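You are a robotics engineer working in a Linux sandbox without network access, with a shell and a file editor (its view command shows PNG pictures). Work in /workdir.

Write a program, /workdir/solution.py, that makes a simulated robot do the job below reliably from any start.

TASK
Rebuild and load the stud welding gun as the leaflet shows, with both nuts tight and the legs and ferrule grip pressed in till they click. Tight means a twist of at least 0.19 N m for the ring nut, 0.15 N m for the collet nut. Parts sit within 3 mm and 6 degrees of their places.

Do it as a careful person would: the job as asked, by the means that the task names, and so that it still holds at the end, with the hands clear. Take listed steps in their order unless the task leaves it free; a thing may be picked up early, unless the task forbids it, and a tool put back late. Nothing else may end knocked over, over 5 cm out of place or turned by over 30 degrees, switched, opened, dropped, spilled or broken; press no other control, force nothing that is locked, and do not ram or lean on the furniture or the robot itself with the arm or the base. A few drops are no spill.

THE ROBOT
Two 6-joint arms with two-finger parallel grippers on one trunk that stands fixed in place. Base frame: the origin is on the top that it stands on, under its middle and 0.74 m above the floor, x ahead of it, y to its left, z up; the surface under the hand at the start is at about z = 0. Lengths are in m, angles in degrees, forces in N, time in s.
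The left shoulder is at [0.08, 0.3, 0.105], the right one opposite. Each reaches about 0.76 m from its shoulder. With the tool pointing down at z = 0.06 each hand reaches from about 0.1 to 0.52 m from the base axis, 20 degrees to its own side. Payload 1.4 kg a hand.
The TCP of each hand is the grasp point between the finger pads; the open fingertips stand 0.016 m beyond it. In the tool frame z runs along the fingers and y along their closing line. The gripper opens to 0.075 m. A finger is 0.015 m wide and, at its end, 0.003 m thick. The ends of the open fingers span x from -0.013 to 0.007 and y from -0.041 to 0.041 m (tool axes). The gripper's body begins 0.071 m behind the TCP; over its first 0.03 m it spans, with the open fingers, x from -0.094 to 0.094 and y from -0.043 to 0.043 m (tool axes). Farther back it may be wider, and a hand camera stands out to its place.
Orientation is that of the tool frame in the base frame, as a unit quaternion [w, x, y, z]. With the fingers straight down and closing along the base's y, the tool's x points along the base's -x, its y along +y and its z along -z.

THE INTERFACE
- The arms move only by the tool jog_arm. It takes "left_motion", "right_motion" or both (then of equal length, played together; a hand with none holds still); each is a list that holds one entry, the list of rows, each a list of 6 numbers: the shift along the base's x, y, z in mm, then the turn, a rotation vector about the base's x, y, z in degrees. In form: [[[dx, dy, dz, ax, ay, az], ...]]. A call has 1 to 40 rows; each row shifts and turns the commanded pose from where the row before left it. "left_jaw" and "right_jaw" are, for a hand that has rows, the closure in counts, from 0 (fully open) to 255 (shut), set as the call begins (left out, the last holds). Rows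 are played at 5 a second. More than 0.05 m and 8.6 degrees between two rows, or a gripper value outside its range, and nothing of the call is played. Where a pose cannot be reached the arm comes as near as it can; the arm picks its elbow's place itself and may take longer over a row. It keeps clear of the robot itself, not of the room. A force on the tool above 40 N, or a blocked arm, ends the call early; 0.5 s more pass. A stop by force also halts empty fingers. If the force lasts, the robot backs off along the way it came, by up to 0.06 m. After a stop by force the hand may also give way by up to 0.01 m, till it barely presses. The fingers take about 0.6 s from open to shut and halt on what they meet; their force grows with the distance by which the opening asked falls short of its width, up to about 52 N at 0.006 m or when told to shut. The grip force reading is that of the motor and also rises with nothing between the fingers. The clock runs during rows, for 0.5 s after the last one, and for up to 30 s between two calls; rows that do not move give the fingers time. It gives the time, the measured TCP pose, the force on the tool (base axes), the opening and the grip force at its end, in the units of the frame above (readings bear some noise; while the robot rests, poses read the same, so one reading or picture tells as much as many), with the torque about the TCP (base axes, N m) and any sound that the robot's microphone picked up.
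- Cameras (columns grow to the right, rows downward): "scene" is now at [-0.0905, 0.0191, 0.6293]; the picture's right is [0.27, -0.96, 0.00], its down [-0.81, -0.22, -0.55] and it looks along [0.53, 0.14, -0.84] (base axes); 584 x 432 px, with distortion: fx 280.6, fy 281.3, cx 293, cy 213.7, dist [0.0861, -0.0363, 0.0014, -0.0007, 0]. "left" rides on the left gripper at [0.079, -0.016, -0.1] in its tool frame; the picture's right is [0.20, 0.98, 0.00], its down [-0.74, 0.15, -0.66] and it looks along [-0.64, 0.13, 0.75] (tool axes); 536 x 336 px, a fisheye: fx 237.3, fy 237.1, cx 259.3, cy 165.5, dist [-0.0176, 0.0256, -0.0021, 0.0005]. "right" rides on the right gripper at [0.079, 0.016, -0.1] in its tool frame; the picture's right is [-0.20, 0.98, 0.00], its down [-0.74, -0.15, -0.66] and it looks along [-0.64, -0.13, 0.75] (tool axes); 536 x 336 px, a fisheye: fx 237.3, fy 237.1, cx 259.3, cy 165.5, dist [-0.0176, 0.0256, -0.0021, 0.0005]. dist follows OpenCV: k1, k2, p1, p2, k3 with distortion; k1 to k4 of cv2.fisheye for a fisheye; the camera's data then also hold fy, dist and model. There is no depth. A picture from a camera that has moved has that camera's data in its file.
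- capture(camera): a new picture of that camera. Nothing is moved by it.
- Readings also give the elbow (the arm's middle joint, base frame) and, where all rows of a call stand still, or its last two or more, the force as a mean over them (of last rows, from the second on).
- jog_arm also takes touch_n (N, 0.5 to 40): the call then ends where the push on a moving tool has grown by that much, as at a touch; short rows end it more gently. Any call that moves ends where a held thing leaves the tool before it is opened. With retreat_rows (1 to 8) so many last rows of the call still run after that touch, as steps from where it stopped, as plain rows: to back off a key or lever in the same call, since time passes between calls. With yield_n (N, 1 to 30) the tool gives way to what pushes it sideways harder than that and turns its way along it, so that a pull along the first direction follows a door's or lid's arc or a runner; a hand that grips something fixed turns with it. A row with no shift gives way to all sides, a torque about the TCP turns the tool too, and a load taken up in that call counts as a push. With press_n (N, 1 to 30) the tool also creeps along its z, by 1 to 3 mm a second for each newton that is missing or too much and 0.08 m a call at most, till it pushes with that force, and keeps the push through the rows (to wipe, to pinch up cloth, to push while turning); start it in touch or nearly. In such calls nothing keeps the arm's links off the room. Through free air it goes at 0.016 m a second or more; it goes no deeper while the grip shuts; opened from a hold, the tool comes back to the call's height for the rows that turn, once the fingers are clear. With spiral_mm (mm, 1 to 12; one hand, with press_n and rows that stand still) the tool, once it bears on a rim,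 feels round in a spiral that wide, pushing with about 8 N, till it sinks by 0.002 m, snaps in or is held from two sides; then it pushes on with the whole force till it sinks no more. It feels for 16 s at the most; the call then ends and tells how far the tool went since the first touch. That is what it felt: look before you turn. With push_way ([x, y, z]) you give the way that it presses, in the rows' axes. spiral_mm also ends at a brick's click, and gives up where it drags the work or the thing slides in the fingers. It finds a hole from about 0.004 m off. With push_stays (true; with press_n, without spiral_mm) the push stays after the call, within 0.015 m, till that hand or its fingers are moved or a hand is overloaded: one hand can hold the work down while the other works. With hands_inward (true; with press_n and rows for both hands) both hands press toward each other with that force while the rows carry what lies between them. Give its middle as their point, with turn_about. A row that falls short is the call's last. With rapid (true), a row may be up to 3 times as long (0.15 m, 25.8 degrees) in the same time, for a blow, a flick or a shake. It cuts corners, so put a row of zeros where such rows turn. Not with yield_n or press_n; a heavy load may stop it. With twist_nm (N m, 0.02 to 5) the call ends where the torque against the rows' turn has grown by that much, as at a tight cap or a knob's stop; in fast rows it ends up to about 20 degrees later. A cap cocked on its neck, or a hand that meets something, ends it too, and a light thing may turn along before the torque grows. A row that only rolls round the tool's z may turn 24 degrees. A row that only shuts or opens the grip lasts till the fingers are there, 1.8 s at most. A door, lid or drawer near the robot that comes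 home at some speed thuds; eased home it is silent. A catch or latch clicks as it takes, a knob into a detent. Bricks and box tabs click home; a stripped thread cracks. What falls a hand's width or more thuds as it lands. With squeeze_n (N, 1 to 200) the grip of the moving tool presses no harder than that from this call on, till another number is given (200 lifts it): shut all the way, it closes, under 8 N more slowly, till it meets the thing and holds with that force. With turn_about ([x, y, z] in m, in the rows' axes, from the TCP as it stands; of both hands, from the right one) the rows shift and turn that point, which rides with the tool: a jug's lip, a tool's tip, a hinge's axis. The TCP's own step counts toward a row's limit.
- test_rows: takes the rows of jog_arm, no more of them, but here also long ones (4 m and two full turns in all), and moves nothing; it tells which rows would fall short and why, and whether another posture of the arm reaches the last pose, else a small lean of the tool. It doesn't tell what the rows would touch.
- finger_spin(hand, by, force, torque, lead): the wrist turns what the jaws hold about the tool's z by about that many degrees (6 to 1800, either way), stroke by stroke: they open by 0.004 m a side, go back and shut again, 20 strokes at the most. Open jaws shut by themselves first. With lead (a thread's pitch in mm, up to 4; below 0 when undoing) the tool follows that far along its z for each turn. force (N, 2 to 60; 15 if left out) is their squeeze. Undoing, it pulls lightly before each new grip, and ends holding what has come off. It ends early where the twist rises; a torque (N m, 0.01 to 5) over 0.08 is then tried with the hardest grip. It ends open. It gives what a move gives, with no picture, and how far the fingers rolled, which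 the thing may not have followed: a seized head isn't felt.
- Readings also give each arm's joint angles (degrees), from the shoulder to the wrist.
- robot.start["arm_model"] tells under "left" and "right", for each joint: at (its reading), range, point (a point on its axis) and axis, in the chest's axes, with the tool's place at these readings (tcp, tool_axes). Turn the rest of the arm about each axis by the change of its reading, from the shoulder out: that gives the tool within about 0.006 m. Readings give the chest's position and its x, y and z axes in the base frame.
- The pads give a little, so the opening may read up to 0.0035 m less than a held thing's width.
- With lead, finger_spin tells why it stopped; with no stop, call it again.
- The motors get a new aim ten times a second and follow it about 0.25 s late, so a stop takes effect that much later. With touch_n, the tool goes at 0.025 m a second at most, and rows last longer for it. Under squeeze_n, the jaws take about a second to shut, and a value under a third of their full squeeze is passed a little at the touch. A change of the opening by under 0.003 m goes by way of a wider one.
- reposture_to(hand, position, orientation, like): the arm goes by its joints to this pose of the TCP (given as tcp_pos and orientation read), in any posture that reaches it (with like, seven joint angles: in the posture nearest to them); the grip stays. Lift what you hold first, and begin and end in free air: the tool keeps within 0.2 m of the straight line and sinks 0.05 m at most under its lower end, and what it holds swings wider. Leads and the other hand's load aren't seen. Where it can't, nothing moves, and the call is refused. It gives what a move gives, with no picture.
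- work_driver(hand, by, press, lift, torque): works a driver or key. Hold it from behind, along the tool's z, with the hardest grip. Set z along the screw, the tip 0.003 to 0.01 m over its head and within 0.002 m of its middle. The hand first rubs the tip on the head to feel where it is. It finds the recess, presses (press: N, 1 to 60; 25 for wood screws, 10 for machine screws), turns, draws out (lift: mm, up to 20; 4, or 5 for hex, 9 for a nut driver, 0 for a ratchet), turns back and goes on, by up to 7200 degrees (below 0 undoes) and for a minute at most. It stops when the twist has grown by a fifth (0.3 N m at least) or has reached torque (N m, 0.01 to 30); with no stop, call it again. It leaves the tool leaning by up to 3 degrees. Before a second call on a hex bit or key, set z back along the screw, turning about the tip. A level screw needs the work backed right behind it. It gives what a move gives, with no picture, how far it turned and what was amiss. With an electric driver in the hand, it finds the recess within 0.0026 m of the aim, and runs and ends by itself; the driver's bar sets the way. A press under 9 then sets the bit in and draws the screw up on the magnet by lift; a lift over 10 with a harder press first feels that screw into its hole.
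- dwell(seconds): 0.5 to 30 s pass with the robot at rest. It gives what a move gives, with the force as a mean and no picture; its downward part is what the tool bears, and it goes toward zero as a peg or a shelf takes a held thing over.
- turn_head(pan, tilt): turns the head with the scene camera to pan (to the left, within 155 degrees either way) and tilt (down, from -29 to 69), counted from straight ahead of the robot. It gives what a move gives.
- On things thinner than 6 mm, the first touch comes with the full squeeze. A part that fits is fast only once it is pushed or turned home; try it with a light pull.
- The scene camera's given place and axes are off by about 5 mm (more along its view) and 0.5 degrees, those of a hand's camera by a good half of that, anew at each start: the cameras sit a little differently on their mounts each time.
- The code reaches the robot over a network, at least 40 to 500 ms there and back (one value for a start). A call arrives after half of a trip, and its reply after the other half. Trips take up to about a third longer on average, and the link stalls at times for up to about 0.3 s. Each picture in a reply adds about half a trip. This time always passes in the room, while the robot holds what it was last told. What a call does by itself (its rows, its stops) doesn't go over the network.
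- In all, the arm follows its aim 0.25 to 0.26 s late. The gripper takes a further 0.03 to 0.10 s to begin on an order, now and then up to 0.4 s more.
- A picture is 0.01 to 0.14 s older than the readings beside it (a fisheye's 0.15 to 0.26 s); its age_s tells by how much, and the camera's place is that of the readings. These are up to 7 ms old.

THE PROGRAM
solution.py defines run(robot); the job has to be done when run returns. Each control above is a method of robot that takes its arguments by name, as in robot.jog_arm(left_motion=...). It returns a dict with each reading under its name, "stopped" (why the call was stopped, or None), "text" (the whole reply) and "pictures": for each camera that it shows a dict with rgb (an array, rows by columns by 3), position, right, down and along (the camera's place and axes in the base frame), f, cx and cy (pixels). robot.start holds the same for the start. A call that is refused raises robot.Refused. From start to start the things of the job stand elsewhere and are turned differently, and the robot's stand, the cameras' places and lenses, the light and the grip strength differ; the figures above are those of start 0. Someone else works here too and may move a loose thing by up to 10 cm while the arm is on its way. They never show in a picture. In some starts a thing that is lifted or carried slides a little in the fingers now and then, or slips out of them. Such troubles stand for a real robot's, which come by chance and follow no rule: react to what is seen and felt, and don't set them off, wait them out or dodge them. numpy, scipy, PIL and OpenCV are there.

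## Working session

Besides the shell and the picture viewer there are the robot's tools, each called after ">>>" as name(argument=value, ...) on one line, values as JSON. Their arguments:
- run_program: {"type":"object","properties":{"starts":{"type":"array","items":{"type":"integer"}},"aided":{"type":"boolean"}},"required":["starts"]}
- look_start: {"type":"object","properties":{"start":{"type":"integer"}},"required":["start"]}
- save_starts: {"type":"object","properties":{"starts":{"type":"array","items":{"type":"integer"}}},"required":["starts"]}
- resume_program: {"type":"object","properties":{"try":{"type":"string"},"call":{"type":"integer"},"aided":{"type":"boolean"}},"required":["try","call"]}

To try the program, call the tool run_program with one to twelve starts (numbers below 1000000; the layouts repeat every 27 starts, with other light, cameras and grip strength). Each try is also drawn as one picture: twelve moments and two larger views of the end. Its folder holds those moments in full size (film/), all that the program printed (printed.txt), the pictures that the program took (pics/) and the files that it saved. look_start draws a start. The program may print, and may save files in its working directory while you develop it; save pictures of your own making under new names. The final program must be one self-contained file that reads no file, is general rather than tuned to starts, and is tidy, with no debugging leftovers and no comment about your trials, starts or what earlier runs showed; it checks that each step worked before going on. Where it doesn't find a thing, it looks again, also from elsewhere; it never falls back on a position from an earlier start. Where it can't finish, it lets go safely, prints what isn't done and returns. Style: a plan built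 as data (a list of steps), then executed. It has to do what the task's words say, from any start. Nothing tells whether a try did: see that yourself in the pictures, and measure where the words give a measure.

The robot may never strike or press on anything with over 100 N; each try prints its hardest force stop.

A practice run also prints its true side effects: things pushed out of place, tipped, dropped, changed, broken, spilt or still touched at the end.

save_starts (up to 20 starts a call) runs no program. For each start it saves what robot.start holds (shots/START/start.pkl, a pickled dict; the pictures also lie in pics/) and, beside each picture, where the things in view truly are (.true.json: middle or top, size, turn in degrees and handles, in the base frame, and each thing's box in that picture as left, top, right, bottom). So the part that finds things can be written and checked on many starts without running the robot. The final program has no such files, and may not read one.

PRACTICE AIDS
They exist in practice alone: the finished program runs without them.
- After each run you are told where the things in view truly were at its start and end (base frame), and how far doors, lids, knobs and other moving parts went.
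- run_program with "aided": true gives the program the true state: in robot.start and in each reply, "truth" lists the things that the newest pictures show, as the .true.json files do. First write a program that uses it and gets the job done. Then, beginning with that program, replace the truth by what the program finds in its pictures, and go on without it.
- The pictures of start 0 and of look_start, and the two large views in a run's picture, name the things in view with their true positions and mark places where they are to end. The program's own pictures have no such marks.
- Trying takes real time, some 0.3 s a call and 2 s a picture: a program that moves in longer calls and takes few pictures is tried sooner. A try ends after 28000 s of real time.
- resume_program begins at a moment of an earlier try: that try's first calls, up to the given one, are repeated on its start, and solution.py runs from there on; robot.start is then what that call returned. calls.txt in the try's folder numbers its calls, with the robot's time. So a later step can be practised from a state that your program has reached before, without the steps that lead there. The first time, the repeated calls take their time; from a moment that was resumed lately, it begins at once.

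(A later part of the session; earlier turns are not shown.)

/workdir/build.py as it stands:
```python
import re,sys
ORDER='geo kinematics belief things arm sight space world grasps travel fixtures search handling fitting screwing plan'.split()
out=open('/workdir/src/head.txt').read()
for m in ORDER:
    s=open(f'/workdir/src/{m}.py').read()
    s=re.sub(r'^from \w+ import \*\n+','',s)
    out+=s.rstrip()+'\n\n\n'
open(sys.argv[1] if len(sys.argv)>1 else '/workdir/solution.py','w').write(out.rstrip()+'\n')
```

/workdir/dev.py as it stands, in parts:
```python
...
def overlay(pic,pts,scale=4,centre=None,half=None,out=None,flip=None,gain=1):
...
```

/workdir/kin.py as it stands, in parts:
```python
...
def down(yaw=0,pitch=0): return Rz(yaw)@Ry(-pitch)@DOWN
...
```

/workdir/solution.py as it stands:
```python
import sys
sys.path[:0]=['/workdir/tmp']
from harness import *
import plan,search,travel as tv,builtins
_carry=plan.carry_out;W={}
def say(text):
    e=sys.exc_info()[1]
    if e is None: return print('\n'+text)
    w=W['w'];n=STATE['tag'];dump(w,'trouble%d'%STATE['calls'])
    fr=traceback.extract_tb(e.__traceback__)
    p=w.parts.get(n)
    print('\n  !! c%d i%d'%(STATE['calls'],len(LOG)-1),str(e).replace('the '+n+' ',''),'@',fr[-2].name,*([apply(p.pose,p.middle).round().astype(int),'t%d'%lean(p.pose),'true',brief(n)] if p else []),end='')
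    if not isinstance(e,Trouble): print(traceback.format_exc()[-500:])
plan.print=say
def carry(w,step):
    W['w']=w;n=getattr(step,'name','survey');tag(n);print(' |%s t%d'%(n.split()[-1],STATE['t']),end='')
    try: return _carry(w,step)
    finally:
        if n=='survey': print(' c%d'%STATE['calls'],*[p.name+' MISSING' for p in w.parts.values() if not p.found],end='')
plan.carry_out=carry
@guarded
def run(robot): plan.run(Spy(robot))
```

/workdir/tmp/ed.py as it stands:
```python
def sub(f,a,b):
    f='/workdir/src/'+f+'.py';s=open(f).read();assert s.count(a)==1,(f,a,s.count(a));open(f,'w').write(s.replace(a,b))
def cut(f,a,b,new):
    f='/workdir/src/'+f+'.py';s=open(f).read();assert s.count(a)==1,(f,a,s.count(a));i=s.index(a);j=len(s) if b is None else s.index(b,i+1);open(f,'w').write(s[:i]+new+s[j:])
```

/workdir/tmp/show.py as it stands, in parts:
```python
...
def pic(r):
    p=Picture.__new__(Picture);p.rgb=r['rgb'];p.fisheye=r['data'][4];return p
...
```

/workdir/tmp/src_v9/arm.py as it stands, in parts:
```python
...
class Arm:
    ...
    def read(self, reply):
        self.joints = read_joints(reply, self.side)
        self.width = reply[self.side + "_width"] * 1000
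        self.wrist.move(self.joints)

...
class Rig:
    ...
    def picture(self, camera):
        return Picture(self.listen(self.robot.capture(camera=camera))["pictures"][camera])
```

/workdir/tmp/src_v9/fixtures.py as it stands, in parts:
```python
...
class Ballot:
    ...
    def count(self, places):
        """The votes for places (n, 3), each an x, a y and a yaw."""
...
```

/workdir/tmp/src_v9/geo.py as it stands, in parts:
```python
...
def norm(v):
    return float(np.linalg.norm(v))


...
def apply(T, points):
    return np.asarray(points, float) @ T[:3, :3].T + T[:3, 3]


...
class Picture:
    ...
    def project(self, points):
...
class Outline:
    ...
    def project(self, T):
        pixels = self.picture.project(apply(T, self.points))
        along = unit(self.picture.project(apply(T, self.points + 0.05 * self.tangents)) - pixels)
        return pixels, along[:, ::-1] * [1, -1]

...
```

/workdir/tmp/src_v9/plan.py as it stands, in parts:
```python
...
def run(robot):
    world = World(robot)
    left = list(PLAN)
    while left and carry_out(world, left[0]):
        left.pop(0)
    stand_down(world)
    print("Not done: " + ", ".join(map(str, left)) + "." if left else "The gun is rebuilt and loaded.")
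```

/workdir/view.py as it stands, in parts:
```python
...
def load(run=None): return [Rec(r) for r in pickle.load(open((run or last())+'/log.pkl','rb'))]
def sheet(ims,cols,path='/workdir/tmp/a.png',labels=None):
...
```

>>> run_program(starts=[376,382,383,384,385,386,387,388,389,390,391,392], aided=true)

```text
start 376: the program ran to its end; ended at 1064 s after 555 calls; force stops 0; side effects: none; picture: runs/053_start376/film.png
truly, at the start (base frame, m): plunge spring middle [0.178, 0.034, 0.011], turned -83.0 degrees; gun piston middle [0.331, 0.173, 0.029], turned 167.0 degrees; dust bellows middle [0.339, 0.432, 0.011], turned -79.0 degrees; stud collet middle [0.42, -0.212, 0.019], turned 170.0 degrees; long weld stud middle [0.33, -0.195, 0.029], turned -90.0 degrees; foot plate middle [0.185, -0.226, 0.006], turned -39.0 degrees; ceramic ferrule middle [0.004, -0.188, 0.008], turned -159.0 degrees; ring nut middle [0.393, 0.088, 0.008], turned 114.0 degrees; collet nut middle [0.279, 0.237, 0.008], turned 22.0 degrees; gun leg middle [0.33, -0.245, 0.063], turned -90.0 degrees; gun leg middle [0.33, -0.295, 0.063], turned -90.0 degrees; ferrule grip middle [0.403, -0.016, 0.01], turned 1.0 degrees; leaflet middle [0.483, 0.388, 0.133], turned -91.0 degrees
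truly, at the end (base frame, m): dust bellows middle [0.28, 0.05, 0.142], turned -98.0 degrees; stud collet middle [0.28, 0.05, 0.173], turned -162.0 degrees; foot plate middle [0.28, 0.05, 0.2], turned 90.0 degrees; ceramic ferrule middle [0.28, 0.05, 0.214], turned 150.0 degrees; ring nut middle [0.28, 0.05, 0.123], turned -168.0 degrees; collet nut middle [0.28, 0.05, 0.166], turned -30.0 degrees; gun leg middle [0.28, 0.096, 0.149], turned -133.0 degrees; gun leg middle [0.28, 0.004, 0.149], turned -20.0 degrees; ferrule grip middle [0.28, 0.05, 0.205], turned -59.0 degrees; leaflet middle [0.483, 0.388, 0.133], turned -91.0 degrees
 |survey t0 c15 |spring t51 d=114.4 |piston t101 125:125 d=111.1 |nut t146
  !! c74 i26 is not where it was @ take [400  88   8] t0 true (461,136 z0-16 t0 y111) d=118.9 |nut t262 376 no 0.04 1080 0.87 |bellows t409 d=130.9 |collet t459 d=154.2 |nut t501 d=160.4 |nut t547 1086 0.55 |stud t686 d=173.1 |leg t731 114:114/114/103 d=89.1c |leg t816 d=90.0c |plate t867 d=194.2 |grip t917 d=194.5c |ferrule t962 d=209.2
The gun is rebuilt and loaded.
real 984 s cpu 146 s

start 382: the program ran to its end; ended at 1001 s after 522 calls; force stops 0; side effects: none; picture: runs/053_start382/film.png
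truly, at the start (base frame, m): plunge spring middle [0.289, 0.103, 0.011], turned 148.0 degrees; gun piston middle [0.548, 0.463, 0.029], turned 81.0 degrees; dust bellows middle [0.503, 0.338, 0.011], turned 164.0 degrees; stud collet middle [0.147, 0.043, 0.019], turned -47.0 degrees; long weld stud middle [0.237, -0.018, 0.029], turned -135.0 degrees; foot plate middle [0.214, 0.214, 0.006], turned 142.0 degrees; ceramic ferrule middle [0.375, -0.115, 0.008], turned 102.0 degrees; ring nut middle [0.285, 0.404, 0.008], turned 18.0 degrees; collet nut middle [0.292, 0.302, 0.008], turned 13.0 degrees; gun leg middle [0.202, -0.053, 0.063], turned -135.0 degrees; gun leg middle [0.166, -0.088, 0.063], turned -135.0 degrees; ferrule grip middle [0.373, 0.039, 0.01], turned -177.0 degrees; leaflet middle [0.778, 0.255, 0.133], turned -134.0 degrees
truly, at the end (base frame, m): dust bellows middle [0.375, 0.191, 0.142], turned 139.0 degrees; stud collet middle [0.374, 0.191, 0.173], turned 29.0 degrees; long weld stud middle [0.374, 0.191, 0.198], turned -75.0 degrees; foot plate middle [0.375, 0.191, 0.2], turned -135.0 degrees; ceramic ferrule middle [0.375, 0.191, 0.214], turned 113.0 degrees; ring nut middle [0.375, 0.191, 0.123], turned -87.0 degrees; collet nut middle [0.375, 0.191, 0.166], turned -73.0 degrees; gun leg middle [0.407, 0.223, 0.149], turned -75.0 degrees; gun leg middle [0.342, 0.158, 0.149], turned -26.0 degrees; ferrule grip middle [0.375, 0.191, 0.205], turned 147.0 degrees
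 |survey t0 c17 |spring t52 d=113.7 |piston t101 d=110.8 |nut t143/151 d=119.0 |nut t209 1083 0.49 |bellows t335 d=130.6 |collet t388 d=153.5 |nut t435 d=160.4 |nut t485 1089 0.70 |stud t627 d=172.1 |leg t676 d=88.7c |leg t731 114:115 d=89.4c |plate t790 d=193.9 |grip t893 d=193.3c |ferrule t943 d=209.2
The gun is rebuilt and loaded.
real 894 s cpu 121 s

start 383: the program ran to its end; ended at 977 s after 496 calls; force stops 0; side effects: none; picture: runs/053_start383/film.png
truly, at the start (base frame, m): plunge spring middle [0.505, 0.181, 0.011], turned -77.0 degrees; gun piston middle [0.564, 0.284, 0.029], turned -51.0 degrees; dust bellows middle [0.497, 0.269, 0.011], turned 79.0 degrees; stud collet middle [0.114, 0.137, 0.019], turned 175.0 degrees; long weld stud middle [0.237, -0.018, 0.029], turned -135.0 degrees; foot plate middle [0.38, -0.145, 0.006], turned 88.0 degrees; ceramic ferrule middle [0.217, 0.091, 0.008], turned -1.0 degrees; ring nut middle [0.19, 0.3, 0.008], turned -103.0 degrees; collet nut middle [0.363, 0.497, 0.008], turned -59.0 degrees; gun leg middle [0.202, -0.053, 0.063], turned -135.0 degrees; gun leg middle [0.166, -0.088, 0.063], turned -135.0 degrees; ferrule grip middle [0.384, 0.041, 0.01], turned -42.0 degrees; leaflet middle [0.729, 0.185, 0.133], turned -132.0 degrees
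truly, at the end (base frame, m): gun piston middle [0.375, 0.191, 0.141], turned -46.0 degrees; dust bellows middle [0.375, 0.191, 0.142], turned 74.0 degrees; stud collet middle [0.375, 0.191, 0.173], turned -140.0 degrees; long weld stud middle [0.375, 0.191, 0.198], turned -75.0 degrees; foot plate middle [0.374, 0.191, 0.2], turned -135.0 degrees; ceramic ferrule middle [0.374, 0.191, 0.214], turned -18.0 degrees; ring nut middle [0.375, 0.191, 0.123], turned 62.0 degrees; collet nut middle [0.375, 0.191, 0.166], turned -85.0 degrees; gun leg middle [0.407, 0.223, 0.149], turned -65.0 degrees; gun leg middle [0.342, 0.158, 0.149], turned -26.0 degrees; ferrule grip middle [0.374, 0.191, 0.205], turned -90.0 degrees
 |survey t0 c15 |spring t48 d=113.1 |piston t96 d=110.9 |nut t136 d=118.7 |nut t201 1087 0.50 |bellows t329 d=131.0 |collet t377 d=154.2 |nut t422 d=160.7 |nut t470 1097 0.64 |stud t618 d=172.3 |leg t668 d=88.6c |leg t725 114:114 d=90.0c |plate t779
  !! c400 i116 is not where it was @ take [ 377 -142    5] t0 true (444,-98 z0-11 t0 y92) d=194.1 |grip t868 d=195.5c |ferrule t921 d=207.1
The gun is rebuilt and loaded.
real 855 s cpu 114 s

start 384: the program ran to its end; ended at 983 s after 536 calls; force stops 0; side effects: none; picture: runs/053_start384/film.png
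truly, at the start (base frame, m): plunge spring middle [0.35, 0.269, 0.011], turned 132.0 degrees; gun piston middle [0.306, 0.285, 0.029], turned -148.0 degrees; dust bellows middle [0.191, 0.169, 0.011], turned -109.0 degrees; stud collet middle [0.248, -0.117, 0.019], turned -8.0 degrees; long weld stud middle [0.38, -0.145, 0.029], turned -90.0 degrees; foot plate middle [0.476, -0.176, 0.006], turned -127.0 degrees; ceramic ferrule middle [0.331, -0.252, 0.008], turned 65.0 degrees; ring nut middle [0.171, 0.037, 0.008], turned 31.0 degrees; collet nut middle [0.254, 0.239, 0.008], turned 78.0 degrees; gun leg middle [0.38, -0.195, 0.063], turned -90.0 degrees; gun leg middle [0.38, -0.245, 0.063], turned -90.0 degrees; ferrule grip middle [0.257, -0.071, 0.01], turned -126.0 degrees; leaflet middle [0.61, 0.311, 0.133], turned -98.0 degrees
truly, at the end (base frame, m): gun piston middle [0.33, 0.1, 0.141], turned 178.0 degrees; dust bellows middle [0.33, 0.1, 0.142], turned 81.0 degrees; stud collet middle [0.33, 0.1, 0.173], turned 65.0 degrees; long weld stud middle [0.33, 0.1, 0.198], turned -20.0 degrees; foot plate middle [0.33, 0.1, 0.2], turned -90.0 degrees; ceramic ferrule middle [0.329, 0.1, 0.214], turned 141.0 degrees; ring nut middle [0.33, 0.1, 0.123], turned 111.0 degrees; collet nut middle [0.33, 0.1, 0.166], turned -14.0 degrees; gun leg middle [0.33, 0.146, 0.149], turned -40.0 degrees; gun leg middle [0.33, 0.054, 0.149], turned -42.0 degrees; ferrule grip middle [0.33, 0.1, 0.205], turned -127.0 degrees
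 |survey t0 c15 |spring t51 d=114.5 |piston t97 125:127/113 d=111.1 |nut t146 d=118.9 |nut t197 1082 0.57 |bellows t323
  !! c163 i48 has moved @ fetch [129 232  10] t0 true (135,232 z0-21 t0 y-110) d=130.0 |collet t408 d=153.0 |nut t457 SLID [-4  0  2  0  1  0] 179:180/169 d=160.4 |nut t513 1091 0.36 |stud t657 d=173.7 |leg t701 SLID [-5  0 -1  0 -2 -1] d=88.4c |leg t757 SLID [  0   0 -12   0  -1   0] 114:114/103 d=89.0c |plate t816 208:207 d=195.1 |grip t869 d=194.5c |ferrule t923 214.5:214 d=208.4
The gun is rebuilt and loaded.
real 915 s cpu 131 s

start 385: the program ran to its end; ended at 909 s after 493 calls; force stops 0; side effects: none; picture: runs/053_start385/film.png
truly, at the start (base frame, m): plunge spring middle [0.454, 0.294, 0.011], turned 123.0 degrees; gun piston middle [0.366, 0.306, 0.029], turned -150.0 degrees; dust bellows middle [0.35, 0.233, 0.011], turned 58.0 degrees; stud collet middle [0.295, -0.112, 0.019], turned -29.0 degrees; long weld stud middle [0.38, -0.145, 0.029], turned -90.0 degrees; foot plate middle [0.192, 0.204, 0.006], turned -143.0 degrees; ceramic ferrule middle [0.234, 0.077, 0.008], turned 138.0 degrees; ring nut middle [0.238, -0.033, 0.008], turned 55.0 degrees; collet nut middle [0.242, 0.355, 0.008], turned 104.0 degrees; gun leg middle [0.38, -0.195, 0.063], turned -90.0 degrees; gun leg middle [0.38, -0.245, 0.063], turned -90.0 degrees; ferrule grip middle [0.489, -0.18, 0.01], turned 116.0 degrees; leaflet middle [0.623, 0.329, 0.133], turned -96.0 degrees
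truly, at the end (base frame, m): gun piston middle [0.33, 0.1, 0.141], turned 179.0 degrees; dust bellows middle [0.33, 0.1, 0.142], turned 48.0 degrees; stud collet middle [0.33, 0.1, 0.173], turned 12.0 degrees; foot plate middle [0.33, 0.1, 0.2], turned -90.0 degrees; ceramic ferrule middle [0.331, 0.101, 0.214], turned 158.0 degrees; ring nut middle [0.33, 0.1, 0.123], turned 95.0 degrees; collet nut middle [0.33, 0.1, 0.166], turned -27.0 degrees; gun leg middle [0.33, 0.146, 0.149], turned -51.0 degrees; gun leg middle [0.33, 0.054, 0.149], turned -60.0 degrees; ferrule grip middle [0.33, 0.1, 0.205], turned 124.0 degrees
 |survey t0 c15 |spring t50 d=113.6 |piston t92 d=110.9 |nut t132 d=118.6 |nut t186 1078 0.48 |bellows t318/160 d=130.5 |collet t376 d=152.9 |nut t422 d=160.4 |nut t469 1099 0.50 |stud t606 d=172.7 |leg t647 SLID [-5  0  1  0 -4  0] d=87.8c |leg t706 d=89.5c |plate t752 d=194.4 |grip t807 d=194.8c |ferrule t858 223:223 214.5:214 d=209.1
The gun is rebuilt and loaded.
real 837 s cpu 117 s

start 386: the program ran to its end; ended at 1010 s after 552 calls; force stops 0; side effects: none; picture: runs/053_start386/film.png
truly, at the start (base frame, m): plunge spring middle [0.368, -0.062, 0.011], turned -93.0 degrees; gun piston middle [0.386, 0.242, 0.029], turned 138.0 degrees; dust bellows middle [0.248, 0.157, 0.011], turned -165.0 degrees; stud collet middle [0.283, -0.333, 0.019], turned 21.0 degrees; long weld stud middle [0.38, -0.195, 0.029], turned -90.0 degrees; foot plate middle [0.215, -0.085, 0.006], turned -160.0 degrees; ceramic ferrule middle [0.495, -0.248, 0.008], turned -76.0 degrees; ring nut middle [0.132, 0.027, 0.008], turned 161.0 degrees; collet nut middle [0.461, 0.187, 0.008], turned 46.0 degrees; gun leg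 middle [0.38, -0.245, 0.063], turned -90.0 degrees; gun leg middle [0.38, -0.295, 0.063], turned -90.0 degrees; ferrule grip middle [0.469, -0.145, 0.01], turned -122.0 degrees; leaflet middle [0.638, 0.336, 0.133], turned -83.0 degrees
truly, at the end (base frame, m): gun piston middle [0.33, 0.05, 0.141], turned 89.0 degrees; dust bellows middle [0.33, 0.05, 0.142], turned 176.0 degrees; stud collet middle [0.33, 0.05, 0.173], turned 148.0 degrees; foot plate middle [0.33, 0.05, 0.2], turned -90.0 degrees; ceramic ferrule middle [0.33, 0.05, 0.214], turned -68.0 degrees; ring nut middle [0.33, 0.05, 0.123], turned 171.0 degrees; collet nut middle [0.33, 0.05, 0.166], turned 2.0 degrees; gun leg middle [0.33, 0.096, 0.149], turned -123.0 degrees; gun leg middle [0.33, 0.004, 0.149], turned -40.0 degrees; ferrule grip middle [0.33, 0.05, 0.205], turned -62.0 degrees
 |survey t0 c15 |spring t47 d=112.5 |piston t93 d=110.4 |nut t133 d=118.4 |nut t190 596 no 0.09 1082 0.88 |bellows t331 d=130.9 |collet t391 d=153.9 |nut t436 179:180/179/179 179:180/179/179 179:180
  !! c285 i84 does not go in @ run [336  55 212] t0 true (332,48 z203-219 t0 y53) d=160.6 |nut t566 1090 0.51 |stud t701 d=172.4 |leg t746 d=88.7c |leg t802 d=90.3c |plate t859 d=194.0 |grip t911 205:206 d=194.4c |ferrule t957 d=206.0 seat [-0.1 -0.3  2.  -1.  -0. ]
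The gun is rebuilt and loaded.
real 929 s cpu 131 s

start 387: the program ran to its end; ended at 1028 s after 525 calls; force stops 0; side effects: none; picture: runs/053_start387/film.png
truly, at the start (base frame, m): plunge spring middle [0.129, 0.128, 0.011], turned 76.0 degrees; gun piston middle [0.267, 0.245, 0.029], turned -37.0 degrees; dust bellows middle [0.229, 0.418, 0.011], turned 46.0 degrees; stud collet middle [0.442, 0.122, 0.019], turned -150.0 degrees; long weld stud middle [0.33, -0.095, 0.029], turned -90.0 degrees; foot plate middle [0.159, 0.001, 0.006], turned 26.0 degrees; ceramic ferrule middle [0.076, -0.127, 0.008], turned -75.0 degrees; ring nut middle [0.189, 0.295, 0.008], turned 90.0 degrees; collet nut middle [0.284, 0.361, 0.008], turned 6.0 degrees; gun leg middle [0.33, -0.145, 0.063], turned -90.0 degrees; gun leg middle [0.33, -0.195, 0.063], turned -90.0 degrees; ferrule grip middle [0.423, 0.05, 0.01], turned -131.0 degrees; leaflet middle [0.483, 0.527, 0.133], turned -92.0 degrees
truly, at the end (base frame, m): gun piston middle [0.28, 0.15, 0.141], turned -1.0 degrees; dust bellows middle [0.28, 0.15, 0.142], turned -96.0 degrees; stud collet middle [0.28, 0.15, 0.173], turned 169.0 degrees; long weld stud middle [0.28, 0.15, 0.198], turned -70.0 degrees; foot plate middle [0.28, 0.15, 0.2], turned 90.0 degrees; ceramic ferrule middle [0.28, 0.151, 0.214], turned -14.0 degrees; ring nut middle [0.28, 0.15, 0.123], turned 130.0 degrees; collet nut middle [0.28, 0.15, 0.166], turned -25.0 degrees; gun leg middle [0.28, 0.196, 0.149], turned -40.0 degrees; gun leg middle [0.28, 0.104, 0.149], turned -50.0 degrees; ferrule grip middle [0.28, 0.15, 0.205], turned 169.0 degrees; leaflet middle [0.483, 0.527, 0.133],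 turned -92.0 degrees
 |survey t0 c15 |spring t52 SLID [ 5  0 -4  1 16 -3] d=114.9 |piston t107
  !! c47 i16 has moved @ fetch [261 246  29] t0 true (267,245 z0-58 t0 y-37) d=111.2 |nut t169 d=119.1 |nut t226 1083 0.70 |bellows t354 d=130.7 |collet t414 d=153.4 |nut t462 179:179/179/172 d=161.0 |nut t535 1093 0.67 |stud t690 d=172.8 |leg t741 d=88.9c |leg t799 d=89.6c |plate t849 d=195.1 |grip t903 205:205/197 d=195.4c |ferrule t969 d=208.3
The gun is rebuilt and loaded.
real 919 s cpu 124 s

start 388: the program ran to its end; ended at 1206 s after 525 calls; force stops 0; side effects: none; picture: runs/053_start388/film.png
truly, at the start (base frame, m): plunge spring middle [0.231, 0.105, 0.011], turned -38.0 degrees; gun piston middle [0.4, 0.225, 0.029], turned -74.0 degrees; dust bellows middle [0.411, 0.272, 0.011], turned 13.0 degrees; stud collet middle [0.188, 0.019, 0.019], turned -157.0 degrees; long weld stud middle [0.38, -0.145, 0.029], turned -90.0 degrees; foot plate middle [0.155, -0.222, 0.006], turned -102.0 degrees; ceramic ferrule middle [0.23, -0.067, 0.008], turned -2.0 degrees; ring nut middle [0.513, 0.017, 0.008], turned 124.0 degrees; collet nut middle [0.232, 0.016, 0.008], turned 0.0 degrees; gun leg middle [0.38, -0.195, 0.063], turned -90.0 degrees; gun leg middle [0.38, -0.245, 0.063], turned -90.0 degrees; ferrule grip middle [0.457, -0.21, 0.01], turned -55.0 degrees; leaflet middle [0.616, 0.422, 0.133], turned -98.0 degrees
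truly, at the end (base frame, m): gun piston middle [0.33, 0.1, 0.141], turned -91.0 degrees; dust bellows middle [0.33, 0.1, 0.142], turned 13.0 degrees; stud collet middle [0.33, 0.1, 0.173], turned -99.0 degrees; foot plate middle [0.33, 0.1, 0.2], turned -90.0 degrees; ceramic ferrule middle [0.33, 0.099, 0.214], turned -45.0 degrees; ring nut middle [0.33, 0.1, 0.123], turned 112.0 degrees; collet nut middle [0.33, 0.1, 0.166], turned -10.0 degrees; gun leg middle [0.33, 0.146, 0.149], turned -50.0 degrees; gun leg middle [0.33, 0.054, 0.149], turned -50.0 degrees; ferrule grip middle [0.33, 0.1, 0.205], turned -10.0 degrees
 |survey t0 c15 |spring t56 d=112.6 |piston t120 d=111.1 |nut t172 d=118.7 |nut t240 1077 0.77 |bellows t404 d=131.7 |collet t466 d=154.0 |nut t520 d=160.6 |nut t581 1086 0.56 |stud t744 d=172.1 |leg t804 d=88.4c |leg t872 114:115/115/115 114:116/101 d=88.8c |plate t994 [! 432  oint 4 at its end (1 is at the shoulder); short by 0.01] d=195.2 |grip t1079 d=194.1c |ferrule t1143 d=209.7
The gun is rebuilt and loaded.
real 1003 s cpu 132 s

start 389: the program ran to its end; ended at 1183 s after 557 calls; force stops 0; side effects: none; picture: runs/053_start389/film.png
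truly, at the start (base frame, m): plunge spring middle [0.135, 0.061, 0.011], turned -24.0 degrees; gun piston middle [0.281, 0.257, 0.029], turned -39.0 degrees; dust bellows middle [0.199, 0.341, 0.011], turned 15.0 degrees; stud collet middle [0.429, 0.144, 0.019], turned 93.0 degrees; long weld stud middle [0.33, -0.145, 0.029], turned -90.0 degrees; foot plate middle [0.185, -0.371, 0.006], turned -134.0 degrees; ceramic ferrule middle [0.147, 0.013, 0.008], turned 74.0 degrees; ring nut middle [0.265, -0.027, 0.008], turned 4.0 degrees; collet nut middle [0.276, 0.464, 0.008], turned 178.0 degrees; gun leg middle [0.33, -0.195, 0.063], turned -90.0 degrees; gun leg middle [0.33, -0.245, 0.063], turned -90.0 degrees; ferrule grip middle [0.262, -0.162, 0.01], turned -75.0 degrees; leaflet middle [0.576, 0.408, 0.133], turned -90.0 degrees
truly, at the end (base frame, m): gun piston middle [0.28, 0.1, 0.141], turned -91.0 degrees; dust bellows middle [0.28, 0.1, 0.142], turned 73.0 degrees; stud collet middle [0.28, 0.1, 0.173], turned 74.0 degrees; long weld stud middle [0.28, 0.1, 0.198], turned -88.0 degrees; foot plate middle [0.28, 0.1, 0.2], turned -90.0 degrees; ceramic ferrule middle [0.279, 0.1, 0.214], turned 94.0 degrees; ring nut middle [0.28, 0.1, 0.123], turned -11.0 degrees; collet nut middle [0.28, 0.1, 0.166], turned 97.0 degrees; gun leg middle [0.28, 0.146, 0.149], turned -60.0 degrees; gun leg middle [0.28, 0.054, 0.149], turned -30.0 degrees; ferrule grip middle [0.28, 0.1, 0.205], turned -74.0 degrees; leaflet middle [0.576, 0.408, 0.133], turned -90.0 degrees
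 |survey t0 c15 |spring t58 d=115.2 |piston t110 d=110.7 |nut t153 d=119.4 |nut t213 1104 0.58 |bellows t374 170:169/163 d=130.8 seat [-0.3  1.8 -0.5  0.8  0.6] |collet t442 d=153.7 |nut t490 d=160.6 |nut t543 1104 0.58 |stud t708 d=172.3 |leg t760 d=88.3c |leg t822 114:115/104 d=89.4c |plate t895 d=194.4 |grip t1007 d=194.2c |ferrule t1066/214/220 214.5:214/207 d=208.4
The gun is rebuilt and loaded.
real 1049 s cpu 135 s

start 390: the program ran to its end; ended at 966 s after 501 calls; force stops 0; side effects: none; picture: runs/053_start390/film.png
truly, at the start (base frame, m): plunge spring middle [0.174, 0.061, 0.011], turned -152.0 degrees; gun piston middle [0.351, 0.34, 0.029], turned 38.0 degrees; dust bellows middle [0.345, 0.426, 0.011], turned -18.0 degrees; stud collet middle [0.435, 0.096, 0.019], turned 156.0 degrees; long weld stud middle [0.38, -0.095, 0.029], turned -90.0 degrees; foot plate middle [0.287, -0.245, 0.006], turned 175.0 degrees; ceramic ferrule middle [0.292, 0.029, 0.008], turned 56.0 degrees; ring nut middle [0.245, 0.465, 0.008], turned 35.0 degrees; collet nut middle [0.189, 0.131, 0.008], turned 119.0 degrees; gun leg middle [0.38, -0.145, 0.063], turned -90.0 degrees; gun leg middle [0.38, -0.195, 0.063], turned -90.0 degrees; ferrule grip middle [0.523, 0.082, 0.01], turned 97.0 degrees; leaflet middle [0.636, 0.485, 0.133], turned -98.0 degrees
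truly, at the end (base frame, m): gun piston middle [0.33, 0.15, 0.141], turned -2.0 degrees; dust bellows middle [0.33, 0.15, 0.142], turned -38.0 degrees; stud collet middle [0.33, 0.15, 0.173], turned 137.0 degrees; long weld stud middle [0.33, 0.15, 0.198], turned 1.0 degrees; foot plate middle [0.33, 0.15, 0.2], turned -90.0 degrees; ceramic ferrule middle [0.33, 0.15, 0.214], turned -43.0 degrees; ring nut middle [0.33, 0.15, 0.123], turned -35.0 degrees; collet nut middle [0.33, 0.15, 0.166], turned 175.0 degrees; gun leg middle [0.33, 0.196, 0.149], turned -62.0 degrees; gun leg middle [0.33, 0.104, 0.149], turned -50.0 degrees; ferrule grip middle [0.33, 0.15, 0.205], turned 65.0 degrees
 |survey t0 c16 |spring t53 d=115.2 |piston t101 d=110.7 |nut t140 d=118.8 |nut t189 1085 0.69 |bellows t308 d=130.3 |collet t361 d=154.0 |nut t401
  !! c202 i65 has moved @ fetch [148  85   8] t0 true (150,90 z0-16 t0 y117) d=160.7 |nut t462 1096 no 0.06 1104 0.80 |stud t616 d=172.8 |leg t659 114:113 d=89.0c |leg t720 114:114 d=88.9c |plate t772 d=194.8 |grip t824 d=194.6c |ferrule t877
  !! c462 i138 is not where it was @ take [288  24   8] t0 true (292,29 z0-16 t0 y56) d=207.9
The gun is rebuilt and loaded.
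real 877 s cpu 120 s

start 391: the program ran to its end; ended at 920 s after 514 calls; force stops 0; side effects: none; picture: runs/053_start391/film.png
truly, at the start (base frame, m): plunge spring middle [0.454, 0.071, 0.011], turned -172.0 degrees; gun piston middle [0.345, 0.413, 0.029], turned 111.0 degrees; dust bellows middle [0.292, 0.355, 0.011], turned -178.0 degrees; stud collet middle [0.442, -0.024, 0.019], turned 165.0 degrees; long weld stud middle [0.38, -0.095, 0.029], turned -90.0 degrees; foot plate middle [0.247, -0.115, 0.006], turned 11.0 degrees; ceramic ferrule middle [0.296, 0.013, 0.008], turned -141.0 degrees; ring nut middle [0.403, 0.305, 0.008], turned -39.0 degrees; collet nut middle [0.178, 0.153, 0.008], turned 94.0 degrees; gun leg middle [0.38, -0.145, 0.063], turned -90.0 degrees; gun leg middle [0.38, -0.195, 0.063], turned -90.0 degrees; ferrule grip middle [0.21, 0.036, 0.01], turned 174.0 degrees; leaflet middle [0.635, 0.471, 0.133], turned -98.0 degrees
truly, at the end (base frame, m): gun piston middle [0.33, 0.15, 0.141], turned 88.0 degrees; dust bellows middle [0.33, 0.15, 0.142], turned 76.0 degrees; stud collet middle [0.33, 0.15, 0.173], turned 122.0 degrees; long weld stud middle [0.331, 0.15, 0.198], turned -1.0 degrees; foot plate middle [0.33, 0.15, 0.2], turned 90.0 degrees; ceramic ferrule middle [0.33, 0.149, 0.214], turned -140.0 degrees; ring nut middle [0.33, 0.15, 0.123], turned -29.0 degrees; collet nut middle [0.33, 0.15, 0.166], turned 105.0 degrees; gun leg middle [0.33, 0.196, 0.149], turned -49.0 degrees; gun leg middle [0.33, 0.104, 0.149], turned -71.0 degrees; ferrule grip middle [0.33, 0.15, 0.205], turned -137.0 degrees
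 |survey t0 c15 |spring t49 SLID [ 0  0  5  0 -4  1] d=114.2 |piston t93 d=111.1 |nut t129 d=118.2 |nut t177 1081 0.81 |bellows t294 d=130.6 |collet t343 d=153.8 |nut t382 d=161.8 |nut t426 1096 0.46 |stud t571 d=173.0 |leg t614 d=88.8c |leg t666 114:115/115/103 d=90.2c |plate t746 d=194.6 |grip t804 205:205/196 d=195.0c |ferrule t867 d=208.3
The gun is rebuilt and loaded.
real 868 s cpu 123 s

start 392: the program ran to its end; ended at 880 s after 496 calls; force stops 0; side effects: none; picture: runs/053_start392/film.png
truly, at the start (base frame, m): plunge spring middle [0.152, 0.125, 0.011], turned 104.0 degrees; gun piston middle [0.226, 0.306, 0.029], turned -44.0 degrees; dust bellows middle [0.328, 0.258, 0.011], turned -129.0 degrees; stud collet middle [0.329, -0.117, 0.019], turned -42.0 degrees; long weld stud middle [0.38, -0.145, 0.029], turned -90.0 degrees; foot plate middle [0.232, -0.088, 0.006], turned -7.0 degrees; ceramic ferrule middle [0.185, -0.023, 0.008], turned -165.0 degrees; ring nut middle [0.24, 0.252, 0.008], turned -91.0 degrees; collet nut middle [0.232, 0.466, 0.008], turned 163.0 degrees; gun leg middle [0.38, -0.195, 0.063], turned -90.0 degrees; gun leg middle [0.38, -0.245, 0.063], turned -90.0 degrees; ferrule grip middle [0.3, -0.347, 0.01], turned -8.0 degrees; leaflet middle [0.556, 0.392, 0.133], turned -75.0 degrees
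truly, at the end (base frame, m): gun piston middle [0.33, 0.1, 0.141], turned -2.0 degrees; dust bellows middle [0.33, 0.1, 0.142], turned -138.0 degrees; stud collet middle [0.33, 0.1, 0.173], turned 5.0 degrees; foot plate middle [0.33, 0.1, 0.2], turned -90.0 degrees; ceramic ferrule middle [0.33, 0.1, 0.214], turned 176.0 degrees; ring nut middle [0.33, 0.1, 0.123], turned -131.0 degrees; collet nut middle [0.33, 0.1, 0.166], turned 22.0 degrees; gun leg middle [0.33, 0.146, 0.149], turned -50.0 degrees; gun leg middle [0.33, 0.054, 0.149], turned -40.0 degrees; ferrule grip middle [0.33, 0.1, 0.205], turned 8.0 degrees; leaflet middle [0.556, 0.392, 0.133], turned -75.0 degrees
 |survey t0 c15 |spring t47 d=113.2 |piston t87 d=111.2 |nut t124 d=119.0 |nut t170 1081 0.47 |bellows t302 d=130.5 |collet t343 d=153.7 |nut t387 d=160.8 |nut t436 1084 0.41 |stud t571 d=172.7 |leg t610 d=88.6c |leg t667 114:116/103 d=88.4c |plate t725 d=194.4 |grip t785 205:204 d=194.1c |ferrule t831 214.5:214 d=207.8
The gun is rebuilt and loaded.
real 812 s cpu 117 s
```

```bash
cd /workdir && cat > tmp/q.py <<'EOF'
from ends import *
from show import overlay,sheet,pic,load
ims=[];lab=[];n='ceramic ferrule'
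for run in '052_start380','052_start373','052_start381','052_start370':
    L=load('/workdir/runs/'+run);R=[]
    for i,r in enumerate(L):
        T=[t for t in r['truth'] if t['name']==n]
        if r['tag']!=n or not T or n not in r['poses'] or r['cam']=='scene': continue
        p=picture(r['jpg'],r['data']);X=apply(inv(r['camT'])@r['poses'][n],(0,0,8));hh=16*p.f[0]/norm(X)
        if norm(X)/p.f[0]<.95: R.append((overlay(pic(r),[],centre=tuple(p.project(X)),half=(hh,hh),out=160,gain=1.0),'%s %d t%d %.1f'%(run[-2:],i,T[0]['tilt'],norm(X)/p.f[0])))
    R=[R[j] for j in np.linspace(0,len(R)-1,9).astype(int)];ims+=[r[0] for r in R];lab+=[r[1] for r in R]
sheet(ims,9,'/workdir/tmp/a.png',labels=lab)
EOF
rm -f tmp/a.png; ./py tmp/q.py; ls tmp/a.png
```

```text
tmp/a.png
```

View /workdir/tmp/a.png

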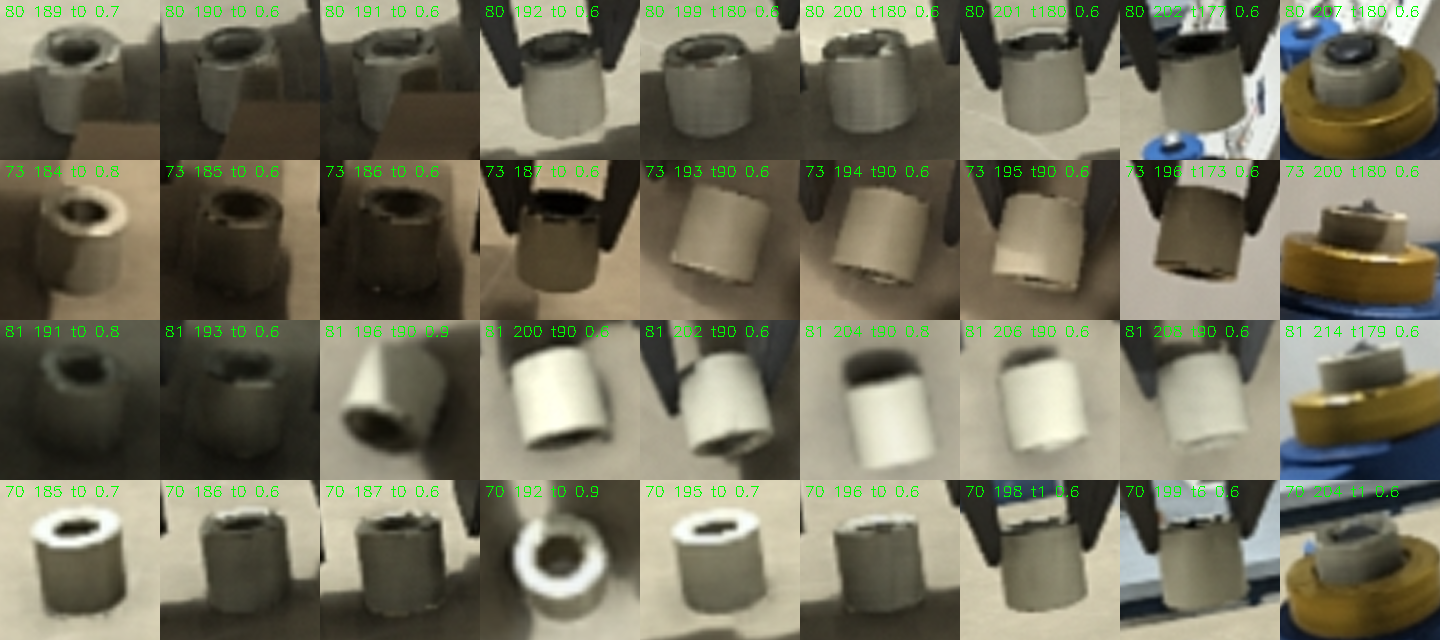

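```bash
cd /workdir && cat > tmp/e.py <<'EOF'
from ed import *
sub('plan','''    print("Not done: " + ", ".join(map(str, left)) + "." if left else "The gun is rebuilt and loaded.")
''','''    print("Not done: " + ", ".join(map(str, left)) + "." if left else "The gun is rebuilt and loaded.")
    for name in "long weld stud", "ceramic ferrule":
        if world.parts[name].fallen:
            print(f"The {name} fell, and its ends look alike: it may be upside down.")
''')
EOF
./py tmp/e.py; python3 build.py; wc solution.py; awk 'length>120' solution.py | wc -l; python3 - <<'EOF'
import ast,re
s=open('/workdir/solution.py').read();t=ast.parse(s)
names=set()
for n in ast.walk(t):
    if isinstance(n,(ast.FunctionDef,ast.ClassDef)): names.add(n.name)
for n in t.body:
    if isinstance(n,ast.Assign):
        for x in ast.walk(n.targets[0]):
            if isinstance(x,ast.Name): names.add(x.id)
    if isinstance(n,(ast.Import,ast.ImportFrom)):
        for a in n.names: names.add(a.asname or a.name)
print('unused',[n for n in names if len(re.findall(r'\b'+n+r'\b',s))<2])
tops=[n.name for n in t.body if isinstance(n,(ast.FunctionDef,ast.ClassDef))];print('dup',{n for n in tops if tops.count(n)>1})
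attrs={n.attr for n in ast.walk(t) if isinstance(n,ast.Attribute) and isinstance(n.ctx,ast.Store)};loads={n.attr for n in ast.walk(t) if isinstance(n,ast.Attribute) and isinstance(n.ctx,ast.Load)};print('never read',attrs-loads)
for f in ast.walk(t):
    if isinstance(f,ast.FunctionDef):
        st={n.id for n in ast.walk(f) if isinstance(n,ast.Name) and isinstance(n.ctx,ast.Store)}|{a.arg for a in f.args.args};ld={n.id for n in ast.walk(f) if isinstance(n,ast.Name) and isinstance(n.ctx,ast.Load)}
        if st-ld-{'_','self'}: print(f.name,st-ld-{'_','self'})
EOF
grep -n "print(\|open(\|truth\|pickle\|sleep" solution.py; grep -n "#" solution.py | grep -v -- "-----" | cut -c1-150; python3 -m pyflakes solution.py 2>&1 | head -3
```

```text
  2832  16254 129871 solution.py
0
unused ['__len__']
dup set()
never read set()
own_edges {'part', 'view'}
open_top {'rival'}
revisit {'look'}
curves {'eye'}
curves {'eye'}
hides {'eye'}
2808:            print(f"While {step}: {trouble}.")
2829:    print("Not done: " + ", ".join(map(str, left)) + "." if left else "The gun is rebuilt and loaded.")
2832:            print(f"The {name} fell, and its ends look alike: it may be upside down.")
850:# Balls (x, y, z, radius) that enclose each link, in the link's frame.
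1794:# Points of each fixture that show a tint (weight above 0) or must not show it.
python3.13: No module named pyflakes
```

```bash
cd /workdir && cat src/sight.py src/belief.py
```

```text
from arm import *

# ---------------------------------------------------------------- measuring in pictures

FIXED = [1e-3] * 6
WORK_AREA = np.array([(x, y, 0.0) for x in range(-60, 661, 15) for y in range(-690, 691, 15)
                      if 110 < np.hypot(x - 60, abs(y) - 300) < 590 and np.hypot(x, y) > 70])


def upright(mm, degrees=0.0):
    """The doubt about something that is known to stand on the table."""
    return [mm, mm, 0.15, 0.1, 0.1, max(degrees, 1e-3)]


class Body(Frame):
    """A rigid thing with a known shape; it counts only once it has been found. Arms give it a berth."""

    tint, berth = None, 0

    def __init__(self, belief, name, shape, T=None):
        super().__init__(belief, np.eye(4) if T is None else T, FIXED)
        self.name, self.shape, self.found = name, shape, T is not None
        corners = np.concatenate([solid.corners for solid in shape])
        self.low, self.high = corners.min(0), corners.max(0)
        self.middle, self.radius = (self.low + self.high) / 2, norm(self.high - self.low) / 2

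    def put(self, T, sigma, parent=None):
        super().put(T, sigma, parent)
        self.found = True

    def distance(self, points):
        local = apply(inv(self.pose), points)
        gaps = np.linalg.norm(np.maximum(np.maximum(self.low - local, local - self.high), 0), axis=1)
        near = np.flatnonzero(gaps < 90)
        gaps[near] = np.min([solid.distance(local[near]) for solid in self.shape], axis=0)
        return gaps


class View:
    """One picture, and the measuring of bodies by their edges in it."""

    def __init__(self, world, name, picture):
        self.world, self.name, self.picture = world, name, picture
        self.camera = world.cameras[name]
        self.hands = {side: hand_shape(side, arm.width) for side, arm in world.arms.items()}
        self.hand_poses = {side: arm.pose for side, arm in world.arms.items() if side != name}
        links = {side: arm_balls(arm.wrist, arm.joints, body_balls(side)[-4:]) for side, arm in world.arms.items()}
        self.balls = np.concatenate([balls for side in SIDES for balls in links[side][:1 if side == name else None]])
        pixels, shown = self.shows(WORK_AREA)
        world.table_colours[name] = picture.calibrate(pixels[shown], world.table_colours.get(name))

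    def shows(self, points):
        """The pixels of points of the base frame, and which of the points are in plain view."""
        local = apply(inv(self.camera.pose), points)
        pixels = self.picture.project(local)
        shown = (local[:, 2] > 10) & self.picture.shows(pixels)
        shown[shown] = ~hidden(local[shown], self.in_front())
        return pixels, shown

    def uncovered(self, *but):
        """For each pixel how free it is (from 0 to 1) of all known things but these and the wall."""
        width, height = map(int, self.picture.size)
        pixels = np.mgrid[1:height:3, 1:width:3][::-1].transpose(1, 2, 0).astype(float)
        covered = hidden(3000 * self.picture.ray(pixels).reshape(-1, 3), self.in_front(None, 0, self.world.wall, *but))
        return cv2.resize(np.float32(~covered.reshape(pixels.shape[:2]) & self.picture.shows(pixels)), (width, height))

    def in_front(self, point=None, radius=0.0, *but):
        """All shapes but these that may hide a ball at the point (or anything), with their poses in the camera."""
        back = inv(self.camera.pose)
        others = [other for other in self.world.bodies if other.found and other not in but]
        if point is not None:
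            middle = apply(back, point)
            ray, reach = unit(middle), norm(middle) + radius

            def crosses(other):
                centre = apply(back @ other.pose, other.middle)
                return norm(centre - ray * np.clip(centre @ ray, 0, reach)) < other.radius + radius

            others = filter(crosses, others)
        return ([(other.shape, back @ other.pose) for other in others]
                + [(shape, back @ self.hand_poses.get(side, self.world.arms[side].pose))
                   for side, shape in self.hands.items()]
                + [([Balls(self.balls)], back)])

    def fit(self, shape, predicted, doubt, covers, tint=None):
        """The pose near the predicted one that lays the shape on the picture's edges."""
        outline = Outline(self.picture, shape, predicted, covers, tint)
        if len(outline) < 12:
            return None
        starts, flow = [predicted], outline.flow(predicted)
        if np.einsum("nij,jk,nik->", flow, doubt, flow) / len(outline) > 1:
            starts.append(predicted @ twist(best_twist([(outline, predicted)], doubt)))

        def refined(T, edges=outline):
            for i, blur in enumerate((1.5, 1.2, 1.0, 0.8, 0.8)):
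                if i % 2 == 0 and T is not predicted:
                    edges = Outline(self.picture, shape, T, covers, tint)
                    if len(edges) < 12:
                        return None
                weights, values, trust = edges.equations(T, blur)
                values = values + weights @ untwist(inv(predicted) @ T)
                error = doubt @ weights.T @ np.linalg.solve(weights @ doubt @ weights.T + np.eye(6), values)
                T = predicted @ twist(error)
            return Fit(T, weights, values, trust, edges.contrast(T), edges)

        return max(filter(None, map(refined, starts)), key=lambda fit: fit.merit, default=None)

    def find(self, body, extra=0, change=np.eye(4)):
        """Fits a body where it is believed to be, or after a change of its pose, with extra doubt."""
        T, back = self.world.belief.relative(self.camera, body)[0] @ change, adjoint(inv(change))
        doubt = back @ self.world.belief.doubt(self.camera, body) @ back.T + extra
        covers = self.in_front(apply(body.pose, body.middle), body.radius, body)
        return self.fit(body.shape, T, doubt, covers, body.tint)

    def measure(self, body, least=0.4, play=True):
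        """Sharpens the belief with the body's edges; tells whether it was seen about where expected.

        With play, a poor fit is tried again as if the camera's wrist had given."""
        fit = self.find(body) if body.found else None
        if fit is None:
            return False
        wrist = self.camera.parent
        if play and fit.merit < 0.9 and self.name in SIDES and wrist is not body.parent:
            wider = self.find(body, spread(wrist.PLAY, inv(body.pose) @ wrist.pose))
            if wider is not None and wider.merit > max(fit.merit + 0.12, least + 0.15):
                wrist.loosen(wrist.PLAY)
                fit = wider
        if fit.merit >= least:
            self.world.belief.fuse(self.camera, body, fit.weights, fit.values)
        return fit.merit >= least

    def measure_fingers(self):
        belief, wrist = self.world.belief, self.camera.parent
        fit = self.fit(self.hands[self.name], inv(self.camera.local), belief.doubt(self.camera, wrist), [])
        if fit is not None and fit.trust > 0.3:
            belief.fuse(self.camera, wrist, fit.weights, fit.values)


@dataclass
class Fit:
    """A measured pose in a camera, its equations, and how well edges and tint agree with it."""
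    pose: np.ndarray
    weights: np.ndarray
    values: np.ndarray
    trust: float
    contrast: float
    outline: Outline

    @property
    def merit(self):
        return self.trust + 0.5 * max(self.contrast, 0)

    def levered_merit(self, covariance):
        """The merit with most weight on the points that tell poses within the covariance apart."""
        trust = self.outline.match(*self.outline.project(self.pose), 0.8)[1]
        return self.merit - self.trust + trust @ self.outline.leverage(self.pose, covariance)


def arm_balls(wrist, q, tool_balls=None):
    """For each link, and for the tool, its balls in the base frame at joint angles (..., 6)."""
    poses = link_poses(wrist.side, wrist.bent(q))
    groups = []
    for i, balls in enumerate([*LINK_BALLS, *([] if tool_balls is None else [tool_balls])]):
        balls, T = np.asarray(balls, float), poses[..., i, :, :]
        centres = balls[:, :3] @ np.swapaxes(T[..., :3, :3], -1, -2) + T[..., None, :3, 3] + wrist.offsets[6:]
        groups.append(np.concatenate([centres, np.broadcast_to(balls[:, 3:], centres.shape[:-1] + (1,))], -1))
    return groups
from kinematics import *

# ---------------------------------------------------------------- what is where: one Kalman filter


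def adjoint(T):
    """Turns a twist in the frame T into the same twist in T's parent."""
    R, p = T[:3, :3], T[:3, 3]
    return np.block([[R, np.cross(p, R.T).T * RAD], [np.zeros((3, 3)), R]])


def spread(sigma, about=None):
    """The covariance of a twist with these deviations along the axes of the frame about."""
    covariance = np.diag(np.square(sigma, dtype=float))
    return covariance if about is None else adjoint(about) @ covariance @ adjoint(about).T


class Belief:
    """The joint uncertainty of all frames: hands, cameras, fixtures and parts."""

    def __init__(self):
        self.frames = []
        self.covariance = np.zeros((0, 0))

    def add(self, sigma):
        start = len(self.covariance)
        self.covariance = np.pad(self.covariance, (0, len(sigma)))
        self.covariance[start:, start:] = spread(sigma)
        return slice(start, start + len(sigma))

    def relative(self, a, b):
        """The pose of frame b in frame a (None is the table), and its derivative by the state."""
        if a is None:
            return b.pose, b.jacobian()
        T = inv(a.pose) @ b.pose
        return T, b.jacobian() - adjoint(inv(T)) @ a.jacobian()

    def doubt(self, a, b):
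        J = self.relative(a, b)[1]
        return J @ self.covariance @ J.T

    def fuse(self, a, b, weights, values):
        """Takes in that weights @ (the error twist of b in a) was measured as values, at unit noise."""
        H = weights @ self.relative(a, b)[1]
        cross = self.covariance @ H.T
        gain = cross @ np.linalg.inv(H @ cross + np.eye(len(H)))
        self.covariance = self.covariance - gain @ cross.T
        self.covariance = (self.covariance + self.covariance.T) / 2
        for frame in self.frames:
            frame.correct(gain @ values)

    def rewrite(self, slot, rows, noise):
        """Replaces the errors in slot by rows @ (the state's error) plus noise."""
        F = np.eye(len(self.covariance))
        F[slot] = rows
        self.covariance = F @ self.covariance @ F.T
        self.covariance[slot, slot] += noise


class Frame:
    """An uncertain pose that rides on a parent frame, or stands on the table."""

    def __init__(self, belief, T, sigma, parent=None):
        self.belief, self.local, self.parent = belief, T, parent
        self.slot = belief.add(sigma)
        belief.frames.append(self)

    @property
    def pose(self):
        return self.local if self.parent is None else self.parent.pose @ self.local

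    @property
    def position(self):
        return self.pose[:3, 3]

    def own_rows(self):
        return np.eye(len(self.belief.covariance))[self.slot]

    def jacobian(self):
        if self.parent is None:
            return self.own_rows()
        return self.own_rows() + adjoint(inv(self.local)) @ self.parent.jacobian()

    def correct(self, error):
        self.local = self.local @ twist(error[self.slot])

    def put(self, T, sigma, parent=None):
        """Forgets all that was known and starts from T in the parent."""
        self.local, self.parent = T, parent
        self.belief.rewrite(self.slot, 0, spread(sigma))

    def ride(self, parent):
        """Stays where it is, but from now on moves with this parent."""
        self.local, rows = self.belief.relative(parent, self)
        self.parent = parent
        self.belief.rewrite(self.slot, rows, 0)

    def reframe(self, T):
        """Takes in that it lies at T in its own former frame."""
        self.local = self.local @ T
        self.belief.rewrite(self.slot, adjoint(inv(T)) @ self.own_rows(), 0)

    def loosen(self, sigma, about=None):
        self.belief.covariance[self.slot, self.slot] += spread(sigma, about)

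    def tie(self, other, T, sigma, about=None):
        """Takes in that this frame lies at T in the other, within sigma along the axes of about."""
        weights = np.diag(1 / np.array(sigma, float)) @ adjoint(np.eye(4) if about is None else inv(about))
        error = untwist(inv(self.belief.relative(other, self)[0]) @ T)
        self.belief.fuse(other, self, weights, weights @ error)


class Wrist(Frame):
    """Where a hand truly is: the read joints plus their offsets and sag, a shift, and a drifting rest."""

    DRIFT = np.array([0.8, 0.8, 0.8, 0.25, 0.25, 0.25])
    PLAY = 3.5 * DRIFT
    OFFSETS = np.array([1.0, 0.8, 0.8, 2.6, 2.2, 2.6, 11, 9, 4])

    def __init__(self, belief, side):
        super().__init__(belief, np.eye(4), self.DRIFT)
        self.side, self.joints, self.sag, self.offsets = side, None, None, np.zeros(9)
        self.offset_slot = belief.add(self.OFFSETS)

    def forget(self, share):
        """Doubts what has been learnt of the offsets by a share of their first doubt."""
        self.belief.covariance[self.offset_slot, self.offset_slot] += spread(share * self.OFFSETS)

    def bent(self, q):
        return q + self.offsets[:6] + sag(self.side, q)

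    def true(self, q):
        return pose(self.offsets[6:]) @ forward(self.side, self.bent(q)) @ self.local

    def joints_for(self, T):
        """What the joints have to read for the hand to be truly at T."""
        q = inverse(self.side, pose(-self.offsets[6:]) @ T @ inv(self.local)) - self.offsets[:6]
        return q - sag(self.side, q - sag(self.side, q))

    @property
    def pose(self):
        return pose(self.offsets[6:]) @ forward(self.side, self.joints + self.offsets[:6] + self.sag) @ self.local

    def jacobian(self):
        J, back = self.own_rows(), self.pose[:3, :3].T
        rates = np.hstack([joint_rates(self.side, self.joints + self.offsets[:6]), np.eye(6, 3)])
        J[:, self.offset_slot] = np.kron(np.eye(2), back) @ rates
        return J

    def correct(self, error):
        super().correct(error)
        self.offsets = self.offsets + error[self.offset_slot]

    def move(self, joints):
        if self.joints is not None and norm(joints - self.joints) > 0.15:
            kept = np.exp(-0.01 - norm(joints - self.joints) / 120)
            self.local = twist(kept * untwist(self.local))
            self.belief.rewrite(self.slot, kept * self.own_rows(), spread(self.DRIFT) * (1 - kept ** 2))
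        self.joints, self.sag = joints, sag(self.side, joints)
```

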